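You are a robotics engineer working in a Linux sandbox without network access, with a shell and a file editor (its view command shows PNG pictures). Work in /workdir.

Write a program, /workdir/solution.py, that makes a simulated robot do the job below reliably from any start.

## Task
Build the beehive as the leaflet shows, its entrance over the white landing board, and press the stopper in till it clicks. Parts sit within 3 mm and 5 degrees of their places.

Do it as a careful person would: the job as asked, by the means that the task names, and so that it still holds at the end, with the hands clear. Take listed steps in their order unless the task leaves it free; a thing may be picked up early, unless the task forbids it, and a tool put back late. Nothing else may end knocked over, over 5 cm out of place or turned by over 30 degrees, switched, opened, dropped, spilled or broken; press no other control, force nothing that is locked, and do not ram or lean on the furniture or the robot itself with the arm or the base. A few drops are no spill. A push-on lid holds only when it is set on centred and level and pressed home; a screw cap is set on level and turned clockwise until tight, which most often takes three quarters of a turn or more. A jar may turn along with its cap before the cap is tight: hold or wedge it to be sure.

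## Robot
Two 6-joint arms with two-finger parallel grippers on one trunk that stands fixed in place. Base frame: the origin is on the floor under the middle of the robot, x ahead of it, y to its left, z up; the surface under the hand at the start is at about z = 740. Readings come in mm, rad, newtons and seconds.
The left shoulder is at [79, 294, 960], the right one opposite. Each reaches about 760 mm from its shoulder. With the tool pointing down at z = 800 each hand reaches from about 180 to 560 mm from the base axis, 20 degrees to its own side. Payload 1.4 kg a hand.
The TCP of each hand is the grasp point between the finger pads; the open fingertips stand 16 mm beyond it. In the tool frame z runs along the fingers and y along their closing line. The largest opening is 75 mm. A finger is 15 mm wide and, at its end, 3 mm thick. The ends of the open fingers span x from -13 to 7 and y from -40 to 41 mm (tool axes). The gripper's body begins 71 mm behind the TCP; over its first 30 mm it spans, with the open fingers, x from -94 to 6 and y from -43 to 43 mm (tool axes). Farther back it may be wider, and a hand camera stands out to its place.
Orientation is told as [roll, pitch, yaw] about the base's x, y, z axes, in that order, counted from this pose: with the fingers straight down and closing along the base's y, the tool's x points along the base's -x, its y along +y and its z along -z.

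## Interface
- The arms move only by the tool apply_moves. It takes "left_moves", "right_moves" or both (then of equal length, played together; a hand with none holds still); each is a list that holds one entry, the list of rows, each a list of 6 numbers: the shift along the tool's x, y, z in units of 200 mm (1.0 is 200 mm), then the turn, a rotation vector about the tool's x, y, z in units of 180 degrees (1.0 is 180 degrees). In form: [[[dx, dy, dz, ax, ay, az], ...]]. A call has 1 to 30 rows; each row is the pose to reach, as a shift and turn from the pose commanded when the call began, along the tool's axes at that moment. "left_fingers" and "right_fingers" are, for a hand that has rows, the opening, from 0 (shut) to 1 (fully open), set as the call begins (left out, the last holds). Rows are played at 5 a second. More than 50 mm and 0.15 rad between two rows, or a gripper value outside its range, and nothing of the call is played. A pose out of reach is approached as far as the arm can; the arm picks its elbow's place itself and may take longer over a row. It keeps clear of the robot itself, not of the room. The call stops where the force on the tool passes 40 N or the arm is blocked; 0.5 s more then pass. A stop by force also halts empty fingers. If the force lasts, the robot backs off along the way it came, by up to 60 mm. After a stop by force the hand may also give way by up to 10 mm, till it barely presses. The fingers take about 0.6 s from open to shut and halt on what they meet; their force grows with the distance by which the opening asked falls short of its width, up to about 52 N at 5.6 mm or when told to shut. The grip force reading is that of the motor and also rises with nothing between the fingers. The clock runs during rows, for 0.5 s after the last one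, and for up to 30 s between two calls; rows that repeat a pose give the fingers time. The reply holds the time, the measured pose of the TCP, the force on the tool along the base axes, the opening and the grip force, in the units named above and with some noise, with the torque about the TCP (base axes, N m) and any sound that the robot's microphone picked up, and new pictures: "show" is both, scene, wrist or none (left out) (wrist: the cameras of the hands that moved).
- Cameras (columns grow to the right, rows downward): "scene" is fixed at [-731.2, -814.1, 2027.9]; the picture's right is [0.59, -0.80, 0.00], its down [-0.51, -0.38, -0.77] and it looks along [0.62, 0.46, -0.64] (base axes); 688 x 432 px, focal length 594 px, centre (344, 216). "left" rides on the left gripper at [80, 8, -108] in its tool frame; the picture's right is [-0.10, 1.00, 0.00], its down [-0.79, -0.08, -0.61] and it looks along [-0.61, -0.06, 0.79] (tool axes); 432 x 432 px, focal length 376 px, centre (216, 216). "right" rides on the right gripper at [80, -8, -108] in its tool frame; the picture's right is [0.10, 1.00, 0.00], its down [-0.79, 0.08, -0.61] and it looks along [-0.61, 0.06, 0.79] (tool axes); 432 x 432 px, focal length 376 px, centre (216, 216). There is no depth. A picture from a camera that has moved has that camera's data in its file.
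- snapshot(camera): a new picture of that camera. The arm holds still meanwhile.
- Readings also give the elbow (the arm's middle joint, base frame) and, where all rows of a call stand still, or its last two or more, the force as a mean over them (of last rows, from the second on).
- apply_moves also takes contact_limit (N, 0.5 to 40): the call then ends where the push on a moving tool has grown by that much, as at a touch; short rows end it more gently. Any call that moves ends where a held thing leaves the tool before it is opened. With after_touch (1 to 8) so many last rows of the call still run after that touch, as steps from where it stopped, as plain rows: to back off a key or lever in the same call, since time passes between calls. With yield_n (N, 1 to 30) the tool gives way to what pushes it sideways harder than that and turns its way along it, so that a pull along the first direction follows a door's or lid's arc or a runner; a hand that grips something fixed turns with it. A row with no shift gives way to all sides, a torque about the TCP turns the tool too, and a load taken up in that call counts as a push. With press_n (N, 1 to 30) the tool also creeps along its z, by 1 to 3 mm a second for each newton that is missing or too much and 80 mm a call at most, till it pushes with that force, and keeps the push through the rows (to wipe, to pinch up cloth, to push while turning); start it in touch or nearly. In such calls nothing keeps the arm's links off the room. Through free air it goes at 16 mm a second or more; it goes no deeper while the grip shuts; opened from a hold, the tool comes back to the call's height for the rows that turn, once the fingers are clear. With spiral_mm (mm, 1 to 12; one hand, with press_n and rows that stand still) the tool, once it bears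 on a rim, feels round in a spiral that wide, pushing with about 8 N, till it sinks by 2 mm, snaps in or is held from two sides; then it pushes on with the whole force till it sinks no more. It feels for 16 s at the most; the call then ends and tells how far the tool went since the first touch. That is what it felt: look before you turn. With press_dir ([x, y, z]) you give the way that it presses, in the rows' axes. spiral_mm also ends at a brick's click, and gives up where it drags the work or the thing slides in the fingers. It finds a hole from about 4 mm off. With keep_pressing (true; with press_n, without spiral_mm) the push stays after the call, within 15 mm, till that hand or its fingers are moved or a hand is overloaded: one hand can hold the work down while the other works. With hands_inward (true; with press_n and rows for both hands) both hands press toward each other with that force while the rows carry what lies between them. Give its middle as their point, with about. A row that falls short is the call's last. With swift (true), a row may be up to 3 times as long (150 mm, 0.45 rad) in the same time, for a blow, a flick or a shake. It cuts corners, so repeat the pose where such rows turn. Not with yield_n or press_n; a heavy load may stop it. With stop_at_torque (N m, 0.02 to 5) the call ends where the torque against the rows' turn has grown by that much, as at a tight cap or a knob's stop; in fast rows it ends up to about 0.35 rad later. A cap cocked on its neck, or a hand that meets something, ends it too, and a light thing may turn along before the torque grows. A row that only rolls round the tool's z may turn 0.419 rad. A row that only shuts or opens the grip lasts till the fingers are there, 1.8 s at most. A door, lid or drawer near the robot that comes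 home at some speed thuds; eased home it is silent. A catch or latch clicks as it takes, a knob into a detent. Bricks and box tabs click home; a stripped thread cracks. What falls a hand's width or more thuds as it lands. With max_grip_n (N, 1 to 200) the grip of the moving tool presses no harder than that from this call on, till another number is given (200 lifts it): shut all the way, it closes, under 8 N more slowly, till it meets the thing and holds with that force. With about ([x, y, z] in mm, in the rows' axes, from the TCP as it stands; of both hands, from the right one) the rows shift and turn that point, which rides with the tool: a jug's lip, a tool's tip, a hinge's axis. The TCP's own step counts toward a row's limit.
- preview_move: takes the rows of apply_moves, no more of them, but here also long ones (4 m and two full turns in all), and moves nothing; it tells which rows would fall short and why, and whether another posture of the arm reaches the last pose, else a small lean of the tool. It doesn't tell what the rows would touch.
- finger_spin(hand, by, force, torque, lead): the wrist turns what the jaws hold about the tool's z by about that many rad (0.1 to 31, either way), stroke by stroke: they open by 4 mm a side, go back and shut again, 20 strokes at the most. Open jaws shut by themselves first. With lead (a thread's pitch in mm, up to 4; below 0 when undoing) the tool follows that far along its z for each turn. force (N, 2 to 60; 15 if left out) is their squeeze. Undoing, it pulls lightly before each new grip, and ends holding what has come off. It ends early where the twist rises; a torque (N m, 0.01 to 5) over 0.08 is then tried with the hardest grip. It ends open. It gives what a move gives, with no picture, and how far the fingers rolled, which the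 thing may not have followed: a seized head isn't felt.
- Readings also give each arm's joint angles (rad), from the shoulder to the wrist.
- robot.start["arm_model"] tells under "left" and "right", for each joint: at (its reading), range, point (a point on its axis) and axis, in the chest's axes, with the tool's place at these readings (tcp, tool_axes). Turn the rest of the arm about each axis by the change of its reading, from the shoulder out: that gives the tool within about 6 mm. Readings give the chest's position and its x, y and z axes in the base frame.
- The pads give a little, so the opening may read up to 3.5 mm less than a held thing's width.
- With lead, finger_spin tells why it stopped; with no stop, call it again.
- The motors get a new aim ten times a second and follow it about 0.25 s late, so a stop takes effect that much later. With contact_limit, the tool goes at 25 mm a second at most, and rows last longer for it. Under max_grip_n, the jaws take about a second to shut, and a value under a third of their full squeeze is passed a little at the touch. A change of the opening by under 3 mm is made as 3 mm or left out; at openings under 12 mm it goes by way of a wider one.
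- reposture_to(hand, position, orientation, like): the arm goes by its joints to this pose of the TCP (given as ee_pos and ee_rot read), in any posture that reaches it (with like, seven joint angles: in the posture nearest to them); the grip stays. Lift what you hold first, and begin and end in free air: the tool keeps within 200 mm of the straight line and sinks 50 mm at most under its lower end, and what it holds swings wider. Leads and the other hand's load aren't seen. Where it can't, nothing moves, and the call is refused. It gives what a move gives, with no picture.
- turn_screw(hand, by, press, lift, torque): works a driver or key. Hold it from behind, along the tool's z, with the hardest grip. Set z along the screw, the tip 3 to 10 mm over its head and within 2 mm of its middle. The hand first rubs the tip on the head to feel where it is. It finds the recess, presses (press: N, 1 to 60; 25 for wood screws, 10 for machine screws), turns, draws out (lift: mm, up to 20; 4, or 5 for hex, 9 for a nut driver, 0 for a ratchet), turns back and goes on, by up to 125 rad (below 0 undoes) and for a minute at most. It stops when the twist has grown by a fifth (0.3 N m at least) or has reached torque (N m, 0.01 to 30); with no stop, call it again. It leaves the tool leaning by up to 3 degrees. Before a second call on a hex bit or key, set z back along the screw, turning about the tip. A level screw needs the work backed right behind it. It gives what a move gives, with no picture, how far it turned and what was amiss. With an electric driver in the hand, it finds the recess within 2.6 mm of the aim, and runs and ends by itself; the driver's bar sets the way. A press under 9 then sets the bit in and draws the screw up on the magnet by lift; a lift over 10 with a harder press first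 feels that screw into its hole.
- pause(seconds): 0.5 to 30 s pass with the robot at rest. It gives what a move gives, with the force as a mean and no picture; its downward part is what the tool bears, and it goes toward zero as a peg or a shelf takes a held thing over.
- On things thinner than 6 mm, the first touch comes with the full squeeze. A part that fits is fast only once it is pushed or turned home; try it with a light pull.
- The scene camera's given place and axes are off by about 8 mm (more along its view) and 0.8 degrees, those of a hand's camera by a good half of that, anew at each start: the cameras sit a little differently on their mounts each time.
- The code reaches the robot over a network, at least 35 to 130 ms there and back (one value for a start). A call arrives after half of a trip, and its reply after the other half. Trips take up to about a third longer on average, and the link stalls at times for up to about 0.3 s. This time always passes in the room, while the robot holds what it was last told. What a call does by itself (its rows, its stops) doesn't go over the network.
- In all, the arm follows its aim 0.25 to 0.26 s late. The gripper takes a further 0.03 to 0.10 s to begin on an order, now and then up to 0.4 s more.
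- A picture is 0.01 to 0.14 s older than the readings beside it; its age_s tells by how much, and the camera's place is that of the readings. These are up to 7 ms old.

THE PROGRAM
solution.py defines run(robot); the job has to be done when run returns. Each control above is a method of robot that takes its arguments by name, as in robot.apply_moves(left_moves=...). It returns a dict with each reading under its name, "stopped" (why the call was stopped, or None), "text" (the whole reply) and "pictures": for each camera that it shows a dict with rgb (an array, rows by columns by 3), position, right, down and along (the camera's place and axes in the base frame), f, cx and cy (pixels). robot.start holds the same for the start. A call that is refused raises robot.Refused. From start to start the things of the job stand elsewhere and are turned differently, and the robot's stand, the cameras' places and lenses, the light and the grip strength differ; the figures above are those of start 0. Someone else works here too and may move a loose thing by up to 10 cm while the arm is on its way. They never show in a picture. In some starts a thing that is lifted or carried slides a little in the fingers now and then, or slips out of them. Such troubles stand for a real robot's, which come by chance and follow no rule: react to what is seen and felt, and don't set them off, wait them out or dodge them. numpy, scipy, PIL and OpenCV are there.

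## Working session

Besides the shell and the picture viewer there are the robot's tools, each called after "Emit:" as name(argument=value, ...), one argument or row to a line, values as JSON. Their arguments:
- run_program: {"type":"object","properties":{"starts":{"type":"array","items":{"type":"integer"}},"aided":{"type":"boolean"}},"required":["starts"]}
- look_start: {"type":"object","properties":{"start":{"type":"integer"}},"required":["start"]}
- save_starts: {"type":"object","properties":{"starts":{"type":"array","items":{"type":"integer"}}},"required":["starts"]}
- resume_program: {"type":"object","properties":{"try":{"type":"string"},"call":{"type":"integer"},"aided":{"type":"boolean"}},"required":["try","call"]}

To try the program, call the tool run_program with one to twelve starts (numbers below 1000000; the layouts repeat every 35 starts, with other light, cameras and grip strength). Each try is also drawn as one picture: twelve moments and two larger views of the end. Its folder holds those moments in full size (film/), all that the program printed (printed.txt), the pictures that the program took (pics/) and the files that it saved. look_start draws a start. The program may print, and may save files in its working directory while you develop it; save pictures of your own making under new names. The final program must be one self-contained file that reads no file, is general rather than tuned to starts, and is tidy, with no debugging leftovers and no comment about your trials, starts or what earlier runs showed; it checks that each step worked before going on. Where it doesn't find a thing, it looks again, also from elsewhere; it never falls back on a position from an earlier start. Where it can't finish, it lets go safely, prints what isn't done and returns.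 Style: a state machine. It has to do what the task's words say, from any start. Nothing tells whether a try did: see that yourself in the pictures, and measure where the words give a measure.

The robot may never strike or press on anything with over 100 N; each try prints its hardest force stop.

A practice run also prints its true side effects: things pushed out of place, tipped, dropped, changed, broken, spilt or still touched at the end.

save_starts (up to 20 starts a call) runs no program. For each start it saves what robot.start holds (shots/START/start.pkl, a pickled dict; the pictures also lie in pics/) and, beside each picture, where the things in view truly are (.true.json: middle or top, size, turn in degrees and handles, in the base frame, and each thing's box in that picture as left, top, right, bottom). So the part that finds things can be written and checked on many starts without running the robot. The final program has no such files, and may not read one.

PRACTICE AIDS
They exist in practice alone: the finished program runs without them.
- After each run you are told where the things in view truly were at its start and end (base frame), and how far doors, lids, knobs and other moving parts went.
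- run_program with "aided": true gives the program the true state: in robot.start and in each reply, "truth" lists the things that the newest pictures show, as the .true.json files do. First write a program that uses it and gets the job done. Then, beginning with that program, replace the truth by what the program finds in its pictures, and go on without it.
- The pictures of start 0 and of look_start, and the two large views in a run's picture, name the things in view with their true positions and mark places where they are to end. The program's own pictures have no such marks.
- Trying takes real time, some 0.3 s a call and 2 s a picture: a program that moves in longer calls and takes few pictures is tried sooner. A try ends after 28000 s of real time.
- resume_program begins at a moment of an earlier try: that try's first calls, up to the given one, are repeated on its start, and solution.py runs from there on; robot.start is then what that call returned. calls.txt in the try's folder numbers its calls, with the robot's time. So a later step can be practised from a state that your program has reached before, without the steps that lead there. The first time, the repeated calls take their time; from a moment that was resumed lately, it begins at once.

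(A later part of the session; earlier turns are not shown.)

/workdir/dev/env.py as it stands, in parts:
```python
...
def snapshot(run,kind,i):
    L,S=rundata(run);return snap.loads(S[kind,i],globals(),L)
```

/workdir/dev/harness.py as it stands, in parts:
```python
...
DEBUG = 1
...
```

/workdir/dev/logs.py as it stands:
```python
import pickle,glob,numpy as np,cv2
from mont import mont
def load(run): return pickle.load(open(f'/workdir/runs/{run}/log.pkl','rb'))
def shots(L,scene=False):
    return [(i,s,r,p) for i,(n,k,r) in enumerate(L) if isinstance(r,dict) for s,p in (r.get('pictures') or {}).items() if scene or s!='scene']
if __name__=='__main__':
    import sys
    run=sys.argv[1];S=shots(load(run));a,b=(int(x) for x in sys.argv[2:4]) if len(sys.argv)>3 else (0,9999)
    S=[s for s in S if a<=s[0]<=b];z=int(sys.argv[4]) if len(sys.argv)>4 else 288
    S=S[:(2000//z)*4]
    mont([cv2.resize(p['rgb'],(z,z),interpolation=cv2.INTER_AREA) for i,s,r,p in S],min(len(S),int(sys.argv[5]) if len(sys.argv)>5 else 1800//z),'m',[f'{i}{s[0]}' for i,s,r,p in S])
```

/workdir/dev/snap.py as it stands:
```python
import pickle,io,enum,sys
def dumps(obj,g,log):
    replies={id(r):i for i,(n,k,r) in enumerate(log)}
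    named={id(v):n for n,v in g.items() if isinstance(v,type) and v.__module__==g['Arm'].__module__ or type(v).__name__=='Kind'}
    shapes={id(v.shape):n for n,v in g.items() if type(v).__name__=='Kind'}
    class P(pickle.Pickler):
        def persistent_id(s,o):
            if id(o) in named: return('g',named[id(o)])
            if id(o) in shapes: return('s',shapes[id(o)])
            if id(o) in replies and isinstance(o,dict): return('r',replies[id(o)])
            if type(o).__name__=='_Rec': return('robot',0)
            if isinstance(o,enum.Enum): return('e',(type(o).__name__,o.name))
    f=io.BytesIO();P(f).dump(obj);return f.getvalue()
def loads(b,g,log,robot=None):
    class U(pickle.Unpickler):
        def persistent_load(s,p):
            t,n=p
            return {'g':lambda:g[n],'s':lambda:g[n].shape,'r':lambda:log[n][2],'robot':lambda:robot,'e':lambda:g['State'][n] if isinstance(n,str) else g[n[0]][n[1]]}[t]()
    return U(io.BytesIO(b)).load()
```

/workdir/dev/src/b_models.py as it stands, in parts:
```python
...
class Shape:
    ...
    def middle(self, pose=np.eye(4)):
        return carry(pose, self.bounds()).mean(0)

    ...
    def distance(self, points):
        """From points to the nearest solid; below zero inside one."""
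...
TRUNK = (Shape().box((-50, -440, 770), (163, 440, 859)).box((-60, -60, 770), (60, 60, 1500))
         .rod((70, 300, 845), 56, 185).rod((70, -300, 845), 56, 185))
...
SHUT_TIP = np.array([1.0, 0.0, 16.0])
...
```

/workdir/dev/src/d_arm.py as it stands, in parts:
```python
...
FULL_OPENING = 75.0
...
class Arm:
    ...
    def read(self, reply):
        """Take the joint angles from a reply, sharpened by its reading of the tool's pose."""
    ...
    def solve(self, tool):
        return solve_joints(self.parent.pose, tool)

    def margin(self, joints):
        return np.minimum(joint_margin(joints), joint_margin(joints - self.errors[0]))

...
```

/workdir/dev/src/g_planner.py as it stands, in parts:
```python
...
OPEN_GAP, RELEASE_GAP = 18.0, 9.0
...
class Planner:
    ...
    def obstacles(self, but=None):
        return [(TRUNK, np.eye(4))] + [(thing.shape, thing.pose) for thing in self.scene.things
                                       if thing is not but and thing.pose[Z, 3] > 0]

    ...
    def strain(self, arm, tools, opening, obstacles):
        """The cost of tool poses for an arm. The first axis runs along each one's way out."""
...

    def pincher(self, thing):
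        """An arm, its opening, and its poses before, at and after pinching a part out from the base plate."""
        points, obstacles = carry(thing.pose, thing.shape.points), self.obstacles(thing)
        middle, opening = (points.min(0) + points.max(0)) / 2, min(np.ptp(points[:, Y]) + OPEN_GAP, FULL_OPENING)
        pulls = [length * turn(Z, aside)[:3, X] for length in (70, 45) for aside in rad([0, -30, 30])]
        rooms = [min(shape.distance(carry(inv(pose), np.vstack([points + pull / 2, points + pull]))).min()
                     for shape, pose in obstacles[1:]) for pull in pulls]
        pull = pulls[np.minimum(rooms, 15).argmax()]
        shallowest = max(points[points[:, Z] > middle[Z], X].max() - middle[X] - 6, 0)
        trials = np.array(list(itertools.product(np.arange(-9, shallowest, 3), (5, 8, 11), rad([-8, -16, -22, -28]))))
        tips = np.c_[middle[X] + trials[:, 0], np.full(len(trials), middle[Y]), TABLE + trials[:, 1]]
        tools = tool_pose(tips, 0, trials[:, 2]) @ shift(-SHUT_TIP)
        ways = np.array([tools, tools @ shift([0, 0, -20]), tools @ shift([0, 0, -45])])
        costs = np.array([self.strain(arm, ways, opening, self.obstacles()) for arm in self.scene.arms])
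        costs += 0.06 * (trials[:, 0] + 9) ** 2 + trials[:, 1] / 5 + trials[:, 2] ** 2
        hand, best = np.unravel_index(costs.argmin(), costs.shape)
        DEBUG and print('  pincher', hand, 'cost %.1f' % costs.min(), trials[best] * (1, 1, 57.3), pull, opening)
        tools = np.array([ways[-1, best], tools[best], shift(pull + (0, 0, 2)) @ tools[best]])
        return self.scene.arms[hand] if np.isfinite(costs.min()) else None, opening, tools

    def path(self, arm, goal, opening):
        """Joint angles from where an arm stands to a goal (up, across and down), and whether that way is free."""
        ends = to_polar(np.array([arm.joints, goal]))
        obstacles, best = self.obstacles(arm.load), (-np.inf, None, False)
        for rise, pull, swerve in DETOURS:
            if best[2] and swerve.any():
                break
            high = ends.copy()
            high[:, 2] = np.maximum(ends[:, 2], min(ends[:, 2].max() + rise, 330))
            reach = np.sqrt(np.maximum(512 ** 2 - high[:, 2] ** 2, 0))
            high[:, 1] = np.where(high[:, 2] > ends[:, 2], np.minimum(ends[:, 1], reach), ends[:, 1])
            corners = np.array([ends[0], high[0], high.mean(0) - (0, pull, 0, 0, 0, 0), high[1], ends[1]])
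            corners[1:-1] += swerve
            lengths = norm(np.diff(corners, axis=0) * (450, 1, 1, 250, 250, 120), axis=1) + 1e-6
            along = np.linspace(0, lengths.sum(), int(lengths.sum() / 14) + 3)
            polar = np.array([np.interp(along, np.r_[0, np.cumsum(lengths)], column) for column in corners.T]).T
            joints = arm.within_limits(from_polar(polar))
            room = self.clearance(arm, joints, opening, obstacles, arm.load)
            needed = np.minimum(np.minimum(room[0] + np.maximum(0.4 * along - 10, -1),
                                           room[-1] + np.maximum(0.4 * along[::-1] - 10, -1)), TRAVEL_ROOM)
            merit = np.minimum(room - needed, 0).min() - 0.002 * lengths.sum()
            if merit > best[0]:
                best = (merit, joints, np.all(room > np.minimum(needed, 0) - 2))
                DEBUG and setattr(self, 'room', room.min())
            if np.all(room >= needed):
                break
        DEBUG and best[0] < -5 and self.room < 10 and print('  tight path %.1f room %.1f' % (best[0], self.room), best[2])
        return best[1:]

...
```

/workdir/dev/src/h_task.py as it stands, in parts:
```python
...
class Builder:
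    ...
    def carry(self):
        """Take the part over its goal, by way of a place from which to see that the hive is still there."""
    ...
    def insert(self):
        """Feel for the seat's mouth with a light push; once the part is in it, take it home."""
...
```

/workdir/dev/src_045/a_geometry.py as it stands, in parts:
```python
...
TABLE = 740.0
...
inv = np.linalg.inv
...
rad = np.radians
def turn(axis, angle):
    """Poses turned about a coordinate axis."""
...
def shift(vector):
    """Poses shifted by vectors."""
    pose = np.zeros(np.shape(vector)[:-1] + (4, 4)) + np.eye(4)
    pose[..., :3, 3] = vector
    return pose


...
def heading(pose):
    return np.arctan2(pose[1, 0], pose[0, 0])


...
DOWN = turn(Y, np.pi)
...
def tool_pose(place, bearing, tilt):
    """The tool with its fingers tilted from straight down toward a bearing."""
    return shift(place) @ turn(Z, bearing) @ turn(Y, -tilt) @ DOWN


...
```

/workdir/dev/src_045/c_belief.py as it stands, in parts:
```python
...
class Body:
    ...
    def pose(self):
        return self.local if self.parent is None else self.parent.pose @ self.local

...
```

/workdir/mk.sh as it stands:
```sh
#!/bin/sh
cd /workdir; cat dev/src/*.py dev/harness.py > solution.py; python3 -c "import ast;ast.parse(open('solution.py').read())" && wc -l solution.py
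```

```bash
cd /workdir; cat dev/src/d_arm.py; sed -n 1,200p dev/src/b_models.py
```

```text
# ---------------------------------------------------------------- arms

FULL_OPENING = 75.0
STAND_SAG, STAND_SPREAD = -0.008, [20, 4, 6, 0.006, 0.006, 0]
OFFSET_SPREAD = [0.008, 0.006, 0.008, 0.05, 0.028, 0.035]
FLEX, FLEX_SPREAD = [0, 0.0005, 0.0035, 0.018, 0.04, 0], [0, 0.0008, 0.0015, 0.005, 0.03, 0]
PLAY_SPREAD = [0.0015, 0.0012, 0.001, 0.001, 0.001, 0.002]
DRIFT_SPREAD = [0.0012, 0.001, 0.0015, 0.0025, 0.0025, 0.0025]
STIFFNESS = np.array([80, 80, 80, 10, 10, 10]) * 1e3
FRICTION = np.array([0.005, 0.004, 0.011, 0.010, 0.009, 0.008])
FRICTION_PER_LOAD = np.array([0, 0.001, 0, 0, 0, 0])
SLACK = np.array([0, -0.003, -0.003, -0.001, 0, 0])
SWAY = np.array([1, 1, -1, 1, 1, -1])
BLOCKING_FORCE = 20.0
ROW_SHIFT, ROW_TURN, MOST_ROWS = 44.0, 0.135, 28


def camera_pose(shot):
    pose = shift(shot["position"])
    pose[:3, :3] = Rotation.from_matrix(np.c_[shot["right"], shot["down"], shot["along"]]).as_matrix()
    return pose


class Arm:
    """One arm: where it truly is, and how to move its soft, sticking joints exactly."""

    def __init__(self, robot, side, belief):
        self.robot, self.side, self.belief = robot, side, belief
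        self.hand = 1 if side == "left" else -1
        self.root = shift([60, 300 * self.hand, 960])
        self.parent = Body(belief, None, self.root @ turn(Y, STAND_SAG), STAND_SPREAD)
        self.errors = np.outer([0, 1, 0, 0], FLEX)
        self.slot = belief.enrol(self, OFFSET_SPREAD + FLEX_SPREAD + PLAY_SPREAD + DRIFT_SPREAD)
        self.motors = None
        self.sense = np.zeros(6)
        self.slack = SLACK.copy()
        self.load = None
        self.clicked = False
        self.read(robot.start)
        self.aim = self.motors.copy()
        self.command = chain(self.root, self.aim)[-1]
        mount = inv(self.command) @ camera_pose(robot.start["pictures"][side])
        self.camera = Body(belief, self, mount, [4, 4, 4.5, 0.007, 0.007, 0.007])
        belief.absorb(WORLD, self, self.command, np.diag([1 / 9, 1 / 36, 1 / 9, 0, 0, 0]), np.zeros(6))

    def read(self, reply):
        """Take the joint angles from a reply, sharpened by its reading of the tool's pose."""
        angle, flip = reply[self.side + "_joint angles"], -self.hand
        motors = np.array([flip * angle[0], angle[1], angle[3] - np.pi / 2, angle[4] - np.pi / 2,
                           -flip * (angle[5] - np.pi / 2), -flip * angle[6]])
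        tool = shift(reply[self.side + "_ee_pos"])
        tool[:3, :3] = Rotation.from_euler("xyz", reply[self.side + "_ee_rot"]).as_matrix() @ DOWN[:3, :3]
        frames = chain(self.root, motors)
        weight = np.array([0.006] * 3 + [1.0] * 3)
        slope = weight[:, None] * adjoint(inv(frames[-1])) @ joint_twists(frames)
        motors += np.linalg.solve(slope.T @ slope + np.eye(6), slope.T @ (weight * as_step(inv(frames[-1]) @ tool)))
        self.reply, self.opening = reply, max(reply[self.side + "_grip_width"], 0.0)
        self.clicked |= any(sound in str(reply.get("heard")) for sound in ("click", "snap"))
        self.arrive(motors)

    def arrive(self, motors):
        if self.motors is not None:
            kept = np.exp(-0.03 - norm(motors - self.motors) / 0.8)
            self.errors[3] *= kept
            self.belief.fade(slice(self.slot.stop - 6, self.slot.stop), kept, DRIFT_SPREAD)
        self.motors = motors
        self.causes = np.array([np.ones(6), self.torques(motors), self.sense, np.ones(6)])
        self.nudge(np.zeros(24))

    def nudge(self, step):
        self.errors += step.reshape(4, 6)
        self.joints = self.motors + (self.errors * self.causes).sum(0)
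        self.frames = chain(self.parent.pose, self.joints)
        self.pose = self.frames[-1]

    def twists(self):
        return (joint_twists(self.frames)[:, None] * self.causes).reshape(6, 24)

    def to_motors(self, joints):
        """The readings at which the joints truly have these angles."""
        offset, flex, play, drift = self.errors
        return joints - offset - flex * self.torques(joints) - play * self.sense - drift

    def solve(self, tool):
        return solve_joints(self.parent.pose, tool)

    def margin(self, joints):
        return np.minimum(joint_margin(joints), joint_margin(joints - self.errors[0]))

    def within_limits(self, joints):
        return np.clip(joints, JOINT_LOW + 0.025 + self.errors[0], JOINT_HIGH - 0.025 + self.errors[0])

    def payload(self):
        if self.load is None:
            return ()
        return ((6, self.load.kind.mass, self.load.shape.middle(self.load.local)),)

    def torques(self, joints):
        return gravity_torques(joints, LINK_MASSES + self.payload())

    def friction(self, motors):
        return FRICTION + FRICTION_PER_LOAD * np.abs(self.torques(motors))

    def lead(self, motors):
        """How far the aims have to lie off for the soft joints to rest at these angles."""
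        return self.slack - 1e3 * gravity_torques(motors, self.payload()) / STIFFNESS

    def effort(self, aims):
        """The steps between aims, as shares of the longest row."""
        poses = chain(self.root, aims)[-1]
        steps = as_step(inv(poses[:-1]) @ poses[1:])
        return np.maximum(norm(steps[:, :3], axis=1) / ROW_SHIFT, norm(steps[:, 3:], axis=1) / ROW_TURN)

    def play(self, aims, opening=None, show=False, **options):
        """Send joint aims, one row each. Tells whether they were played to the end."""
        corners = np.vstack([self.aim, aims])
        pieces = np.ceil(self.effort(corners) - 0.07).clip(1).astype(int)
        poses = chain(self.root, np.vstack([np.linspace(a, b, count + 1)[1:]
                                            for a, b, count in zip(corners, corners[1:], pieces)]))[-1]
        if opening is not None:
            options[self.side + "_fingers"] = float(np.clip(opening / FULL_OPENING, 0, 1))
        while len(poses):
            rows = as_step(inv(self.command) @ poses[:MOST_ROWS]) / np.repeat([200, np.pi], 3)
            count = int(np.argmax(np.r_[norm(rows[:, 3:], axis=1) > 0.8, True]))
            options[self.side + "_moves"] = [rows[:count].tolist()]
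            try:
                self.read(self.robot.apply_moves(show="wrist" if show and count == len(poses) else "none", **options))
            except self.robot.Refused:
                self.aim = solve_joints(self.root, self.command)
                return False
            self.command, poses = poses[count - 1], poses[count:]
            if self.reply["stopped"] or "out of reach" in self.reply["text"]:
                self.resume()
                return False
        self.aim = aims[-1]
        return True

    def resume(self):
        """After a call that was cut short, the command lies about where the arm stands."""
        self.aim, self.sense, self.slack = self.motors.copy(), np.zeros(6), SLACK.copy()
        self.command = chain(self.root, self.aim)[-1]

    def follow(self, path, pace=1.0, **options):
        """Move along a close-spaced path of true joint angles, leading each joint by its friction."""
        motors = self.to_motors(np.asarray(path))
        senses = []
        for step in np.diff(motors, axis=0, prepend=[self.motors]):
            self.sense = np.clip(self.sense + step / 0.003, -1, 1)
            senses.append(self.sense)
        aims = np.vstack([self.aim, motors + self.lead(motors) + self.friction(motors) * senses])
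        clock = np.r_[0, np.cumsum(self.effort(aims) / pace + 1e-6)]
        speed = np.minimum(np.arange(1, int(clock[-1]) + 3) / 2, 1)
        speed = np.minimum(speed, speed[::-1])
        times = np.cumsum(speed) / speed.sum() * clock[-1]
        return self.play(np.array([np.interp(times, clock, aim) for aim in aims.T]).T, **options)

    def give(self, joints, force):
        """How far the aims have to lie off for the fingertips to push with a force."""
        frames = chain(self.root, joints)
        twists = joint_twists(frames)
        return force @ (twists[:3] + np.cross(twists[3:].T, (frames[-1] @ shift(PAD))[:3, 3]).T) / STIFFNESS

    def sway(self, path, strengths, pushes=np.zeros(3), **options):
        """Follow a short path, pushing with given forces, each joint rocked so that none sticks."""
        motors = self.to_motors(np.asarray(path))
        motors = motors + self.give(self.joints, pushes)
        rocking = np.outer(np.asarray(strengths) * (-1) ** np.arange(len(strengths)), SWAY) * self.friction(motors)
        self.sense = np.zeros(6)
        return self.play(motors + self.lead(motors) + rocking, **options)

    def settle(self, joints, **options):
        """Come to rest exactly at true joint angles close by. A miss in free air corrects the later aims."""
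        done = self.sway([joints] * 9, [2.0, 2.0, 1.7, 1.5, 1.3, 1.1, 0.9, 0.6, 0], **options)
        if done and norm(self.reply[self.side + "_ft_force"]) < BLOCKING_FORCE:
            miss = np.clip(self.to_motors(joints) - self.motors, -0.025, 0.025)
            self.slack += 0.8 * miss - 0.55 * np.clip(miss, -0.6 * FRICTION, 0.6 * FRICTION)
        return done

    def rest(self):
        """Aim where the arm stands, so that a stop of the other arm leaves its command as it is."""
        self.play([self.motors])

    def set_fingers(self, opening, **options):
        return self.play([self.aim] * 5, opening=opening, **options)


# ---------------------------------------------------------------- shapes

AXES = np.eye(3)


class Shape:
    """The solids of a thing and points along its edges, in its own frame."""

    def __init__(self):
        self.boxes, self.rods, self.hulls, self.trim = np.zeros((0, 2, 3)), [], [], []
        self.points, self.tangents, self.edges = np.zeros((0, 3)), np.zeros((0, 3)), np.zeros(0, int)

    def edge(self, points, tangents):
        self.edges = np.r_[self.edges, np.full(len(points), len(self.points))]
        self.tangents = np.vstack([self.tangents, np.broadcast_to(tangents, points.shape)])
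        self.points = np.vstack([self.points, points])
        return self

    def wires(self, low, high):
        for a, b in itertools.combinations(cuboid(low, high), 2):
            if np.count_nonzero(b - a) == 1:
                count = int(1.9 * norm(b - a) ** 0.5) - 2
                self.edge(np.linspace(a, b, max(count, 1) + 2)[1:-1], unit(b - a))
        return self

    def ring(self, centre, radius, axis=Z):
        angle = np.linspace(0, 2 * np.pi, 4 * int(3 + radius / 3), endpoint=False)[:, None]
        u, v = AXES[(axis + 1) % 3], AXES[(axis + 2) % 3]
        points = centre + radius * (np.cos(angle) * u + np.sin(angle) * v)
        for arc in np.split(np.c_[points, np.cos(angle) * v - np.sin(angle) * u], 4):
            self.edge(arc[:, :3], arc[:, 3:])
        return self

    def solid(self, low, high, painted=True):
        self.boxes = np.vstack([self.boxes, [[low, high]]])
        (self.hulls if painted else self.trim).append(cuboid(low, high))
        return self

    def box(self, low, high, painted=True):
        return self.solid(low, high, painted).wires(low, high)

    def rod(self, foot, radius, length, axis=Z, painted=True):
        foot = np.array(foot, float)
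        self.rods.append((foot, radius, length, axis))
        rim = Shape().ring(foot, radius, axis).points
        (self.hulls if painted else self.trim).append(np.vstack([rim, rim + length * AXES[axis]]))
        return self

    def bounds(self):
        return np.array([self.points.min(0), self.points.max(0)])

    def middle(self, pose=np.eye(4)):
        return carry(pose, self.bounds()).mean(0)

    def radius(self):
        return norm(self.points, axis=1).max()

    def solids(self):
        return self.hulls + self.trim

    def outline(self, eye):
        """Edge points, their directions and edge numbers, with the flanks of round solids."""
        points, tangents, edges = [self.points], [self.tangents], [self.edges]
        for foot, radius, length, axis in self.rods:
            toward = (eye - foot) * (1 - AXES[axis])
            cosine = min(radius / (norm(toward) + 1e-9), 1)
            along = np.linspace(0, length, int(length / 4) + 4)[1:-1, None] * AXES[axis]
            for side in (-1, 1):
                out = cosine * unit(toward) + side * np.sqrt(1 - cosine ** 2) * np.cross(AXES[axis], unit(toward))
                edges.append(np.full(len(along), sum(map(len, points))))
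                points.append(foot + radius * out + along)
                tangents.append(np.tile(AXES[axis], (len(along), 1)))
        return np.vstack(points), np.vstack(tangents), np.concatenate(edges)

    def hides(self, eye, points, inset):
        """Which points the solids, shrunk by an inset, hide from the eye."""
        rays = points - eye + 1e-7
        near, far = ((self.boxes[:, k, None] + sign * inset - eye) / rays for k, sign in ((0, 1), (1, -1)))
        spans = list(zip(np.minimum(near, far).max(2), np.maximum(near, far).min(2)))
        for foot, radius, length, axis in self.rods:
            start, flat = (eye - foot) * (1 - AXES[axis]), rays * (1 - AXES[axis])
            a, b = (flat ** 2).sum(1), flat @ start
            root = np.sqrt(np.maximum(b * b - a * (start @ start - (radius - inset) ** 2), 0))
            ends = (foot[axis] + np.array([[inset], [length - inset]]) - eye[axis]) / rays[:, axis]
            spans.append((np.maximum((-b - root) / a, ends.min(0)), np.minimum((root - b) / a, ends.max(0))))
        return np.any([(enter < leave) & (enter < 1) & (leave > 0) for enter, leave in spans], axis=0)

    def distance(self, points):
        """From points to the nearest solid; below zero inside one."""
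        gaps = [np.maximum(low - points, points - high) for low, high in self.boxes]
        for foot, radius, length, axis in self.rods:
            along = (points - foot)[:, axis]
            gaps.append(np.c_[norm((points - foot) * (1 - AXES[axis]), axis=1) - radius,
                              np.maximum(-along, along - length)])
        return np.min([norm(np.maximum(gap, 0), axis=1) + np.minimum(gap.max(1), 0) for gap in gaps], axis=0)


def pegged(shape, height):
    for corner in (-60, 60):
        shape.rod((corner, corner, height), 4, 8, painted=False)
    return shape


def hive_box(height):
    outer, inner, foot, top = 69.85, 50.15, 0.3, height - 0.35
    shape = Shape()
    for half in (outer, inner):
        shape.wires((-half, -half, foot), (half, half, top))
    for near, far in ((-outer, -inner), (inner, outer)):
        shape.solid((near, -outer, foot), (far, outer, top)).solid((-outer, near, foot), (outer, far, top))
    return pegged(shape, top)


def peg_spots(height):
    return [np.array([(c, c, height + 3), (c * 0.7, c, height), (c, c * 0.7, height)]) for c in (-60, 60)]


def hole_spots(y):
    return [np.array([(0, y, 25), (-14, y, 33), (14, y, 33)])]


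# ---------------------------------------------------------------- the kit

@dataclass(eq=False)
class Kind:
    """A kind of thing. Its frame has z up from its underside and the hive's front toward -y."""
    name: str
    colour: str
    shape: Shape
    turns: int = 1          # equal positions in one turn about z; 0 if it is round
    spots: tuple = ()       # marks that tell its quarter turns apart: a point and two beside it
    holds: tuple = ()       # where to take it: the fingertips' place, their bearing, its width, a penalty
    depth: float = 0.0      # how far it travels into its seat
    entry: tuple = (0, 0, -1)
    mass: float = 0.01      # kg
    back: tuple = None      # where a fingertip can push it home
    core: tuple = None      # the middle of a part that topples easily
    rests: tuple = (0,)     # the turns about x, in degrees, in which it can lie
    leans: tuple = ()       # turns from which it falls into one of these

    def stance(self, degrees, axis=0.0):
        """Its pose on the level of the origin, with its middle over it, when tipped about a level axis."""
        pose = turn(Z, axis) @ turn(X, rad(degrees)) @ turn(Z, -axis) @ shift(-self.shape.middle())
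        return lift(self.shape.points[:, Z].min() - carry(pose, self.shape.points)[:, Z].min()) @ pose


def both_ways(place, bearing, width, penalty=0.0):
    return [(place, bearing, width, penalty), (place, bearing + np.pi, width, penalty)]


FLOOR = Kind("hive floor", "dark",
             pegged(Shape().box((-83.8, -83.8, 0.3), (83.8, 83.8, 27.7)), 27.7)
             .box((-30.1, -114.3, 16), (30.1, -83.8, 25.8), False),
             spots=peg_spots(28) + [np.array([(0, -102, 25), (-55, -108, 25), (55, -108, 25)])])
NEST = Kind("yellow nest box", "yellow",
            hive_box(50).box((-50.15, -49.9, 34.2), (-43.2, 49.9, 41.2), False)
            .box((43.2, -49.9, 34.2), (50.15, 49.9, 41.2), False)
            .ring((0, -69.85, 24.5), 7.5, Y).ring((0, -50.15, 24.5), 7.5, Y),
            spots=peg_spots(50) + hole_spots(-70) + hole_spots(-50), depth=9, mass=0.29,
            holds=both_ways((0, 60, 24), 0, 20) + both_ways((0, -60, 24), 0, 20, 0.3))
BROOD = Kind("green brood box", "green", hive_box(50), turns=2, spots=peg_spots(50), depth=9, mass=0.29,
             holds=both_ways((0, 60, 24), 0, 20) + both_ways((60, 0, 24), np.pi / 2, 20))
HONEY = Kind("blue honey box", "blue",
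             hive_box(36).box((-50.15, -37.9, 0.4), (50.15, 37.9, 5.3), False)
             .rod((-24, 0, 5.3), 18.8, 6.5, painted=False).ring((-24, 0, 11.8), 18.8).ring((-24, 0, 11.8), 14.85)
             .rod((24, 0, 5.3), 18.8, 6.5, painted=False).ring((24, 0, 11.8), 18.8).ring((24, 0, 11.8), 14.85),
             turns=2, spots=peg_spots(36), depth=9, mass=0.23,
             holds=both_ways((0, 60, 10), 0, 20) + both_ways((60, 0, 15), np.pi / 2, 20, 0.3))
ROOF = Kind("red hive roof", "red",
            Shape().box((-75.8, -75.8, 0.4), (75.8, 75.8, 17.9)).ring((0, 0, 17.8), 8.3)
            .box((-54.85, -59.5, 17.9), (-37.5, 59.5, 35.5)).box((37.5, -59.5, 17.9), (54.85, 59.5, 35.5)),
            turns=2, depth=9, mass=0.27,
            holds=both_ways((46, 0, 20), np.pi / 2, 18))
DIVIDER = Kind("brood divider", "pale",
               Shape().box((-48.7, -48.7, 0.3), (48.7, 48.7, 6)).box((-6.75, -31.4, 6), (6.75, 31.4, 23.7))
               .ring((-26, 0, 6), 13.9).ring((26, 0, 6), 13.9),
               turns=2, depth=8, mass=0.04,
               holds=[((0, 0, 8.5), np.pi / 2, 14, 0), ((0, 0, 8.5), 0, 63, 2.5)])
SPOUT = Kind("entrance spout", "brown",
             Shape().box((-12.8, -19.7, 0.4), (12.8, -0.3, 25.5)).ring((0, -19.7, 13), 4, Y)
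             .rod((0, -0.3, 13), 6.9, 17.9, Y).ring((0, 17.6, 13), 6.8, Y),
             depth=18, entry=(0, 1, 0), back=(0, -20, 17), core=(0, -10, 13), rests=(0, 90), leans=(12, 25),
             holds=(both_ways((0, -11, 5), np.pi / 2, 26) + [((0, -20, 10), np.pi / 2, 26, 0.4)]
                    + both_ways((0, -1, 4), 0, 38, 1.5)))
CUP = Kind("feeder cup", "orange",
           Shape().rod((0, 0, 0.3), 13.95, 26.4).ring((0, 0, 0.3), 13.9).ring((0, 0, 26.7), 14).ring((0, 0, 26.7), 11),
           turns=0, depth=6.5, core=(0, 0, 13.5), rests=(0, 90, 180), leans=(12, 25, 105, 120),
           holds=[((0, 0, 9.5), 0, 28, 0)])
STOPPER = Kind("vent stopper", "pale",
               Shape().rod((0, 0, 11.1), 13, 14.8).rod((0, 0, 0.1), 7.6, 11)
               .ring((0, 0, 25.9), 12.9).ring((0, 0, 11.1), 12.9).ring((0, 0, 0.1), 6.8),
               turns=0, depth=11, back=(0, 0, 26), core=(0, 0, 18.5), rests=(0, 60, 90, 180),
               leans=(8, 15, 105, 120),
               holds=[((0, 0, 13.5), 0, 26, 0)])
HOLDER = Kind("stopper holder", "dark", Shape().box((-24, -24, 0), (24, 24, 16)).ring((0, 0, 16), 9.2), turns=4)
JAR = Kind("honey jar", "orange",
           Shape().rod((0, 0, 4), 29.5, 86).ring((0, 0, 4), 28).ring((0, 0, 80), 30).ring((0, 0, 90), 30), turns=0)
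LEAFLET = Kind("leaflet", "white", Shape().box((-210, 0, 0), (210, 20, 297)))
LEAFLET_LEAN = rad(27)
```

```bash
cd /workdir; sed -n 1,200p runs/050_start51/out.txt | cut -c1-200 | tail -70; cat dev/env.py | head -80
```

```text
  off grip SEEN [ 2.1 -0.5  0.2  0.1  0.2 -0.1]
  in hand SEEN 19.8 [-0.1 -0.1  0.3  0.2  0.   0.1]
CARRY #48 t=124 
  carried True [-50.   86.6  15. ] SEEN ['S'] [ 0.1 -0.6  0.  -0.  -0.   0.1]
  allows margin 0.52 room 21.3
ALIGN #50 t=129 
  align  S H [-1.7  0.1 13.4 -0.2  0.3  0.1] +- [0.9 1.  0.8] | true [-2.  0. 14.] yaw 0 tilt 1
  allows margin 0.52 room 21.3
INSERT #52 t=133 
  mouth [-0.3 -1.   0.1 -0.3 -0.2 -0.1] | true [0. 0. 0.] yaw 0 tilt 0
  home [-0.2 -0.  -0.2 -0.1 -0.1 -0.1] | true [0. 0. 0.] yaw 0 tilt 0
RELEASE #54 t=139 
CHECK #57 t=144 
  check ['S'] [-0.5  0.1  0.8  0.3  0.2 -0.1] | true [0. 0. 0.] yaw 0 tilt 0
144 s: the yellow nest box is in its place.
CHOOSE #57 t=144 
  plan cost 7.6 left tilt 0 hold 0 to [331.1 325. ]
APPROACH #57 t=144 entrance spout
  seen GONE [-0.  -0.1 -0.  -0.  -0.  -0. ]
CHOOSE #58 t=152 
FIND #58 t=152 
CHOOSE #62 t=165 
DRAW #62 t=165 
  pincher 0 cost inf [-9.  5. -8.] [70.  0.  0.] 55.5105625683863
CHOOSE #62 t=165 
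DRAW #62 t=165 
  pincher 0 cost inf [-9.  5. -8.] [70.  0.  0.] 55.5105625683863
CHOOSE #62 t=165 
DRAW #62 t=165 
  pincher 0 cost inf [-9.  5. -8.] [70.  0.  0.] 55.5105625683863
CHOOSE #62 t=165 
DRAW #62 t=165 
  pincher 0 cost inf [-9.  5. -8.] [70.  0.  0.] 55.5105625683863
CHOOSE #62 t=165 
TOW #62 t=165 
  puller cost -1.7 tilt 0 [-60.7  38.4  13.7 -52.2  -0.1  39. ] [[  6.7 -15.6  -9. ]
 [  9.6  84.3 -12. ]]
  tight path -11.0 room -2.0 True
CHOOSE #65 t=179 
TOW #65 t=179 
  puller cost -1.6 tilt 0 [-60.7  38.4  13.6 -52.2  -0.1  39. ] [[  6.7 -15.6  -9. ]
 [  9.6  84.3 -12. ]]
CHOOSE #66 t=184 
TOW #66 t=184 
  puller cost -1.7 tilt 0 [-60.7  38.4  13.7 -52.2  -0.1  39. ] [[  6.7 -15.6  -9. ]
 [  9.6  84.3 -12. ]]
CHOOSE #67 t=189 
TOW #67 t=189 
  puller cost -2.0 tilt 0 [-60.7  38.4  13.6 -52.2  -0.1  39. ] [[  6.7 -15.6  -9. ]
 [  9.7  84.3 -12. ]]
CHOOSE #68 t=194 
TOW #68 t=194 
  puller cost -2.2 tilt 0 [-60.7  38.4  13.6 -52.2  -0.2  39. ] [[  6.7 -15.6  -9. ]
 [  9.7  84.3 -12. ]]
CHOOSE #69 t=198 
TOW #69 t=198 
  puller cost -2.3 tilt 0 [-60.7  38.4  13.6 -52.2  -0.2  39. ] [[  6.7 -15.6  -9. ]
 [  9.7  84.3 -12. ]]
CHOOSE #70 t=203 
TOW #70 t=203 
  tight path -5.5 room 8.0 True
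Not done: the entrance spout is not in its place.
Not done: the brood divider is not in its place.
Not done: the green brood box is not in its place.
Not done: the blue honey box is not in its place.
Not done: the feeder cup is not in its place.
Not done: the feeder cup is not in its place.
Not done: the red hive roof is not in its place.
Not done: the vent stopper is not in its place.
real 449 cpu 64 sim 209.7 calls 73 pics 42
import sys,glob,os;sys.path.insert(0,'/workdir/dev')
for _f in sorted(glob.glob('/workdir/dev/src/*.py')): exec(compile(open(_f).read(),_f,'exec'))
from logs import *
import json
np.set_printoptions(precision=2,suppress=True,linewidth=170)
KINDS={k.name:k for k in(FLOOR,NEST,BROOD,HONEY,ROOF,DIVIDER,SPOUT,CUP,STOPPER,HOLDER,JAR)};KINDS['sealed honey jar']=JAR
def truepose(t):
    off={'hive floor':15,'entrance spout':0.5}.get(t['name'],0)
    return shift(np.r_[t['centre'][:2],t['foot_top_z'][0]])@turn(Z,rad(t['yaw']))@shift([0,off,0])
def draw(pic,items,z=2,mask=True):
    im=np.clip(pic.rgb,0,255).astype(np.uint8)
    if mask: im[pic.blocked]=im[pic.blocked]//2+np.uint8([60,0,60])
    im=cv2.resize(im,None,fx=z,fy=z,interpolation=cv2.INTER_CUBIC)
    for k,(sh,X_) in enumerate(items):
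        for u in pic.outline(sh,X_,[o for j,o in enumerate(items) if j!=k])[1]: cv2.circle(im,tuple(((u+0.5)*z*16-8).round().astype(int)),int(8*z),(0,255,255),-1,cv2.LINE_AA,4)
    return im
import snap,functools
View.__setstate__ = lambda s, d: s.__dict__.update(d, blocked=np.unpackbits(d['blocked']).reshape(432, 432) > 0)
D6=np.array([1,1,1,57.3,57.3,57.3])
@functools.lru_cache(3)
def rundata(run): return load(run),pickle.load(open(f'/workdir/runs/{run}/snaps.pkl','rb'))
def snapshot(run,kind,i):
    L,S=rundata(run);return snap.loads(S[kind,i],globals(),L)
```

```bash
cd /workdir/dev; cat > t_pin.py <<'E'
from env import *
b=snapshot('050_start51','state',62)
b=b[0] if isinstance(b,tuple) else b
print(type(b))
for t in b.scene.things: print(t.kind.name, t.pose[:3,3], np.degrees(heading(t.pose)), t.known, t.seated)
P=b.planner; thing=b.part
points=carry(thing.pose,thing.shape.points); middle=(points.min(0)+points.max(0))/2
print(middle, TRUNK.boxes)
for bearing in (0,-25,25,-45,45,-70,70,-90,90):
  for arm in b.scene.arms:
    along=turn(Z,rad(bearing))
    opening=min(np.ptp(points@along[:3,Y])+OPEN_GAP,75)
    trials=np.array(list(itertools.product(np.arange(-9,9,3),(5,8,11),rad([8,0,-8,-16,-22,-28]))))
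    tips=np.c_[middle[:2]+np.outer(trials[:,0],along[:2,X]),TABLE+trials[:,1]]
    tools=tool_pose(tips,rad(bearing),trials[:,2])@shift(-SHUT_TIP)
    ways=np.array([tools,tools@shift([0,0,-20]),tools@shift([0,0,-45])])
    j=arm.solve(ways); m=arm.margin(j).min(0)
    c=P.strain(arm,ways,opening,P.obstacles()); c0=P.strain(arm,ways,opening,P.obstacles()[:1]+[(thing.shape,thing.pose)])
    print(bearing,arm.side,'margin %.2f'%m.max(),'cost %.1f'%c.min(),trials[c.argmin()]*(1,1,57.3),'alone %.1f'%c0.min())
E
python3 t_pin.py
```

```text
<class 'env.Builder'>
hive floor [356.67 119.19 740.09] -90.28452421373932 True True
yellow nest box [356.65 118.75 768.04] -90.31224017029716 True True
green brood box [488.96 345.93 739.95] 14.37601484770751 True False
blue honey box [392.54 579.46 739.96] -24.275816751522715 True False
red hive roof [491.96 -74.84 739.98] 85.95870550812012 True False
leaflet [606.55 103.38 740.  ] -88.0 True False
honey jar [ 726.59 -385.27  740.  ] 10.194055267654607 True False
honey jar [ 707.32 -474.8   740.  ] -0.020510037753652063 True False
stopper holder [ 369.9  -297.19  739.96] 89.87624367749791 True False
brood divider [ 242.64 -218.44  740.  ] 156.57007328676494 True False
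entrance spout [187.27  -1.74 739.99] 179.3790143239989 True False
feeder cup [ 488.21 -239.04  740.01] -1.4265313000576803 True False
feeder cup [203.5  -88.96 739.99] -1.0392877142317103 False False
vent stopper [ 664.12 -173.53  739.98] -0.4039089692846881 True False
[187.38  -0.66 752.94] [[[ -50. -440.  770.]
  [ 163.  440.  859.]]

 [[ -60.  -60.  770.]
  [  60.   60. 1500.]]]
0 left margin 0.84 cost inf [-9.  5.  8.] alone 0.1
0 right margin 0.84 cost inf [-9.  5.  8.] alone 0.1
-25 left margin 0.88 cost 0.1 [  0.   8. -22.] alone 0.1
-25 right margin 0.80 cost 0.8 [  6.   5. -28.] alone 0.8
25 left margin 0.74 cost 2.4 [ 3. 11. -8.] alone 0.1
25 right margin 0.83 cost inf [-9.  5.  8.] alone 7.6
-45 left margin 0.87 cost 1.6 [  6.   8. -22.] alone 1.5
-45 right margin 0.47 cost inf [-9.  5.  8.] alone inf
45 left margin 0.52 cost inf [-9.  5.  8.] alone 0.3
45 right margin 0.81 cost inf [-9.  5.  8.] alone inf
-70 left margin 0.84 cost inf [-9.  5.  8.] alone inf
-70 right margin -0.07 cost inf [-9.  5.  8.] alone inf
70 left margin -0.01 cost inf [-9.  5.  8.] alone inf
70 right margin 0.79 cost inf [-9.  5.  8.] alone inf
-90 left margin 0.83 cost inf [-9.  5.  8.] alone inf
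-90 right margin -0.56 cost inf [-9.  5.  8.] alone inf
90 left margin -0.48 cost inf [-9.  5.  8.] alone inf
90 right margin 0.78 cost inf [-9.  5.  8.] alone inf
```

```bash
cd /workdir/dev; cp -r src src_050; cat ed.py; cat > /tmp/e1.py <<'E'
import sys; sys.path.insert(0,'/workdir/dev')
from ed import *
s=open('/workdir/dev/src/g_planner.py').read()
a=s.index("    def pincher(self, thing):"); b=s.index("    def path(self, arm, goal, opening):")
new='''    def pincher(self, thing):
        """An arm, its opening, and its poses before, at and after pinching a part out from the base plate."""
        points, obstacles = carry(thing.pose, thing.shape.points), self.obstacles(thing)
        pulls = np.array([length * turn(Z, aside)[:3, X] for length in (70, 45) for aside in rad([0, -30, 30])])
        rooms = np.array([min(shape.distance(carry(inv(pose), np.vstack([points + pull / 2, points + pull]))).min()
                              for shape, pose in obstacles[1:]) for pull in pulls])
        drawbacks, choices = np.maximum(15 - rooms, 0) / 3 - pulls[:, X] / 30, []
        for bearing, arm in itertools.product(rad([0, -22, 22, -45, 45]), self.scene.arms):
            seen = carry(turn(Z, -bearing), points)
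            middle, opening = (seen.min(0) + seen.max(0)) / 2, min(np.ptp(seen[:, Y]) + OPEN_GAP, FULL_OPENING)
            shallowest = max(seen[seen[:, Z] > middle[Z], X].max() - middle[X] - 6, 0)
            inset, height, tilt = np.array(list(itertools.product(np.arange(-9, shallowest, 3), (5, 8, 11),
                                                                  rad([-8, -16, -22, -28])))).T
            tips = np.c_[middle[X] + inset, np.full(len(inset), middle[Y]), TABLE + height]
            tools = turn(Z, bearing) @ tool_pose(tips, 0, tilt) @ shift(-SHUT_TIP)
            ways = np.array([tools, tools @ shift([0, 0, -20]), tools @ shift([0, 0, -45])])
            costs = (self.strain(arm, ways, opening, self.obstacles())
                     + 0.06 * (inset + 9) ** 2 + height / 5 + tilt ** 2 + 3 * abs(bearing))
            ends = shift(pulls + (0, 0, 2))[:, None] @ tools
            costs = costs + drawbacks[:, None] + self.strain(arm, ends.reshape(1, -1, 4, 4), opening,
                                                             obstacles).reshape(ends.shape[:2])
            pull, best = np.unravel_index(costs.argmin(), costs.shape)
            choices.append((costs.min(), arm, opening, np.array([ways[-1, best], tools[best], ends[pull, best]])))
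            DEBUG and np.isfinite(costs.min()) and print('  pincher', arm.side, round(bearing * 57.3), 'cost %.1f' % costs.min(), inset[best], height[best], round(tilt[best] * 57.3), pulls[pull], round(opening))
        cost, arm, opening, tools = min(choices, key=lambda choice: choice[0])
        return arm if np.isfinite(cost) else None, opening, tools

'''
open('/workdir/dev/src/g_planner.py','w').write(s[:a]+new+s[b:])
E
python3 /tmp/e1.py; cat > t_pin.py <<'E'
import env,time
from env import *
env.DEBUG=True
import re,glob
for f in sorted(glob.glob('/workdir/runs/0[45]*/out.txt')):
    run=f.split('/')[-2]; seen=set()
    for m in re.finditer(r'^DRAW #(\d+).*\n(.*)',open(f).read(),re.M):
        if m[1] in seen: continue
        seen.add(m[1])
        try: b=snapshot(run,'state',int(m[1]))
        except Exception as e: print(run,m[1],'nosnap',e); continue
        b=b[0] if isinstance(b,tuple) else b
        print('==',run,m[1],b.part.kind.name,b.part.pose[:3,3],'|',m[2])
        t=time.time(); arm,op,tools=b.planner.pincher(b.part); print('   ->',arm and arm.side,'bearing %.0f'%np.degrees(heading(tools[1]@DOWN)),(tools[2]-tools[1])[:3,3],'%.1fs'%(time.time()-t))
E
python3 t_pin.py 2>&1 | grep -v "^  pincher" | cut -c1-200
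```

```text
def sub(f,a,b,n=1):
    f='/workdir/dev/src/'+f+'.py';s=open(f).read();assert s.count(a)>=1,(f,a);open(f,'w').write(s.replace(a,b) if n==0 else s.replace(a,b,n))
def between(f,a,b,new):
    f='/workdir/dev/src/'+f+'.py';s=open(f).read();i=s.index(a);j=s.index(b,i) if b else len(s);open(f,'w').write(s[:i]+new+s[j:])
== 047_start0 103 brood divider [165.26 -79.19 740.02] |   pincher 0 cost inf [-9.  5. -8.] [70.  0.  0.] 75.0
   -> right bearing 0 [70.  0.  2.] 3.0s
== 047_start0 104 brood divider [164.59 -77.8  740.03] |   pincher 0 cost inf [-9.  5. -8.] [70.  0.  0.] 75.0
   -> right bearing 0 [70.  0.  2.] 3.0s
== 047_start0 105 brood divider [163.81 -78.06 740.04] |   pincher 0 cost inf [-9.  5. -8.] [70.  0.  0.] 75.0
   -> right bearing 0 [70.  0.  2.] 3.0s
== 047_start0 106 brood divider [163.64 -79.37 740.02] |   pincher 0 cost inf [-9.  5. -8.] [70.  0.  0.] 75.0
   -> right bearing 0 [70.  0.  2.] 3.0s
== 047_start0 107 brood divider [163.98 -79.11 740.01] |   pincher 0 cost inf [-9.  5. -8.] [70.  0.  0.] 75.0
   -> right bearing 0 [70.  0.  2.] 3.1s
== 047_start11 71 entrance spout [ 192.28 -201.13  740.  ] |   pincher 1 cost 2.1 [ -9.   5. -28.] [70.  0.  0.] 49.01235764835937
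   -> right bearing 0 [70.  0.  2.] 1.5s
== 047_start11 201 feeder cup [ 173.7  -404.17  739.99] |   pincher 1 cost 6.2 [  0.   5. -28.] [70.  0.  0.] 45.90322832400062
   -> right bearing 0 [70.  0.  2.] 0.7s
== 047_start16 91 entrance spout [201.76  -4.61 739.98] |   pincher 0 cost inf [-9.  5. -8.] [70.  0.  0.] 55.70716396254598
   -> left bearing -22 [70.  0.  2.] 2.6s
== 047_start16 92 entrance spout [201.84  -4.66 740.  ] |   pincher 0 cost inf [-9.  5. -8.] [70.  0.  0.] 55.70992710017872
   -> left bearing -22 [70.  0.  2.] 2.6s
== 047_start16 93 entrance spout [201.96  -4.56 740.01] |   pincher 0 cost inf [-9.  5. -8.] [70.  0.  0.] 55.75351972849502
   -> left bearing -22 [70.  0.  2.] 2.6s
== 047_start16 94 entrance spout [201.46  -4.4  740.  ] |   pincher 0 cost inf [-9.  5. -8.] [70.  0.  0.] 55.689900193272514
   -> left bearing -22 [70.  0.  2.] 2.6s
== 047_start16 95 entrance spout [202.2   -4.68 740.01] |   pincher 0 cost inf [-9.  5. -8.] [70.  0.  0.] 55.74551372318777
   -> left bearing -22 [70.  0.  2.] 2.6s
== 047_start16 96 entrance spout [202.1   -4.89 740.01] |   pincher 0 cost inf [-9.  5. -8.] [70.  0.  0.] 55.74214784901005
   -> left bearing -22 [70.  0.  2.] 2.6s
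== 047_start33 158 feeder cup [385.32  94.31 873.32] |   pincher 1 cost 13.6 [  0.   5. -28.] [70.  0.  0.] 45.94741524821072
   -> None bearing 0 [70.  0.  2.] 1.2s
== 047_start33 203 vent stopper [ 176.65 -266.49  740.  ] |   pincher 1 cost 6.0 [  0.   5. -28.] [70.  0.  0.] 43.76925192034747
   -> right bearing 0 [70.  0.  2.] 0.7s
== 048_start0 113 brood divider [177.62 -78.95 740.03] |   pincher 1 cost 8.0 [  0.  11. -28.] [70.  0.  0.] 75.0
   -> right bearing 0 [60.62 35.    2.  ] 2.7s
== 048_start17 143 brood divider [ 139.34 -116.91  740.02] |   pincher 0 cost inf [-9.  5. -8.] [70.  0.  0.] 75.0
   -> None bearing 0 [70.  0.  2.] 2.6s
== 048_start17 196 brood divider [ 139.81 -117.    739.44] |   pincher 0 cost inf [-9.  5. -8.] [70.  0.  0.] 75.0
   -> None bearing 0 [70.  0.  2.] 2.5s
== 048_start42 80 entrance spout [ 173.58 -179.71  739.99] |   pincher 1 cost 8.2 [  0.   5. -28.] [70.  0.  0.] 56.167869736676096
   -> right bearing 0 [70.  0.  2.] 1.4s
== 048_start42 106 entrance spout [307.32  49.75 778.93] |   pincher 1 cost 3.0 [ -9.  11. -28.] [70.  0.  0.] 75.0
   -> None bearing 0 [70.  0.  2.] 2.2s
== 048_start42 225 feeder cup [181.18 -98.09 739.99] |   pincher 0 cost 3.0 [ -9.   5. -16.] [70.  0.  0.] 45.9999024105811
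   -> left bearing 0 [70.  0.  2.] 2.2s
== 048_start42 270 red hive roof [375.27  61.49 904.77] |   pincher 1 cost 4.1 [ -6.   5. -28.] [70.  0.  0.] 43.800103221271115
   -> None bearing 0 [70.  0.  2.] 4.3s
== 050_start46 67 entrance spout [ 173.21 -239.54  740.01] |   pincher 1 cost 5.7 [ -3.   5. -28.] [70.  0.  0.] 56.16997514897287
   -> right bearing 0 [70.  0.  2.] 1.0s
== 050_start46 172 feeder cup [ 179.97 -408.8   740.  ] |   pincher 1 cost 3.9 [ -6.   5. -28.] [70.  0.  0.] 45.99999988282951
   -> right bearing 0 [70.  0.  2.] 0.7s
== 050_start51 62 entrance spout [187.27  -1.74 739.99] |   pincher 0 cost inf [-9.  5. -8.] [70.  0.  0.] 55.5105625683863
   -> left bearing -22 [45.  0.  2.] 2.5s
== 050_start53 68 entrance spout [172.95 -61.23 740.  ] |   pincher 1 cost 5.6 [ -3.   5. -28.] [70.  0.  0.] 44.144788031812745
   -> right bearing 0 [70.  0.  2.] 1.9s
== 050_start53 167 feeder cup [ 175.29 -357.5   740.  ] |   pincher 1 cost 5.5 [ -3.   5. -28.] [70.  0.  0.] 45.99999939711154
   -> right bearing 0 [70.  0.  2.] 0.7s
== 050_start53 196 feeder cup [ 181.62 -198.08  739.99] |   pincher 1 cost 3.2 [ -9.   5. -22.] [70.  0.  0.] 45.9833782540438
   -> right bearing 0 [70.  0.  2.] 0.8s
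== 050_start68 140 feeder cup [ 181.03 -184.9   740.  ] |   pincher 1 cost 3.9 [ -6.   5. -28.] [70.  0.  0.] 45.99999985364278
   -> right bearing 0 [70.  0.  2.] 1.0s
== 050_start68 187 vent stopper [ 177.43 -265.93  740.  ] |   pincher 1 cost 6.7 [  0.   5. -28.] [70.  0.  0.] 43.80014472875766
   -> right bearing 0 [70.  0.  2.] 0.7s
```

```bash
cd /workdir; ./mk.sh; python3 -c "import ast;ast.parse(open('solution.py').read())"; cat dev/inject.txt
```

```text
2486 solution.py
plate
```

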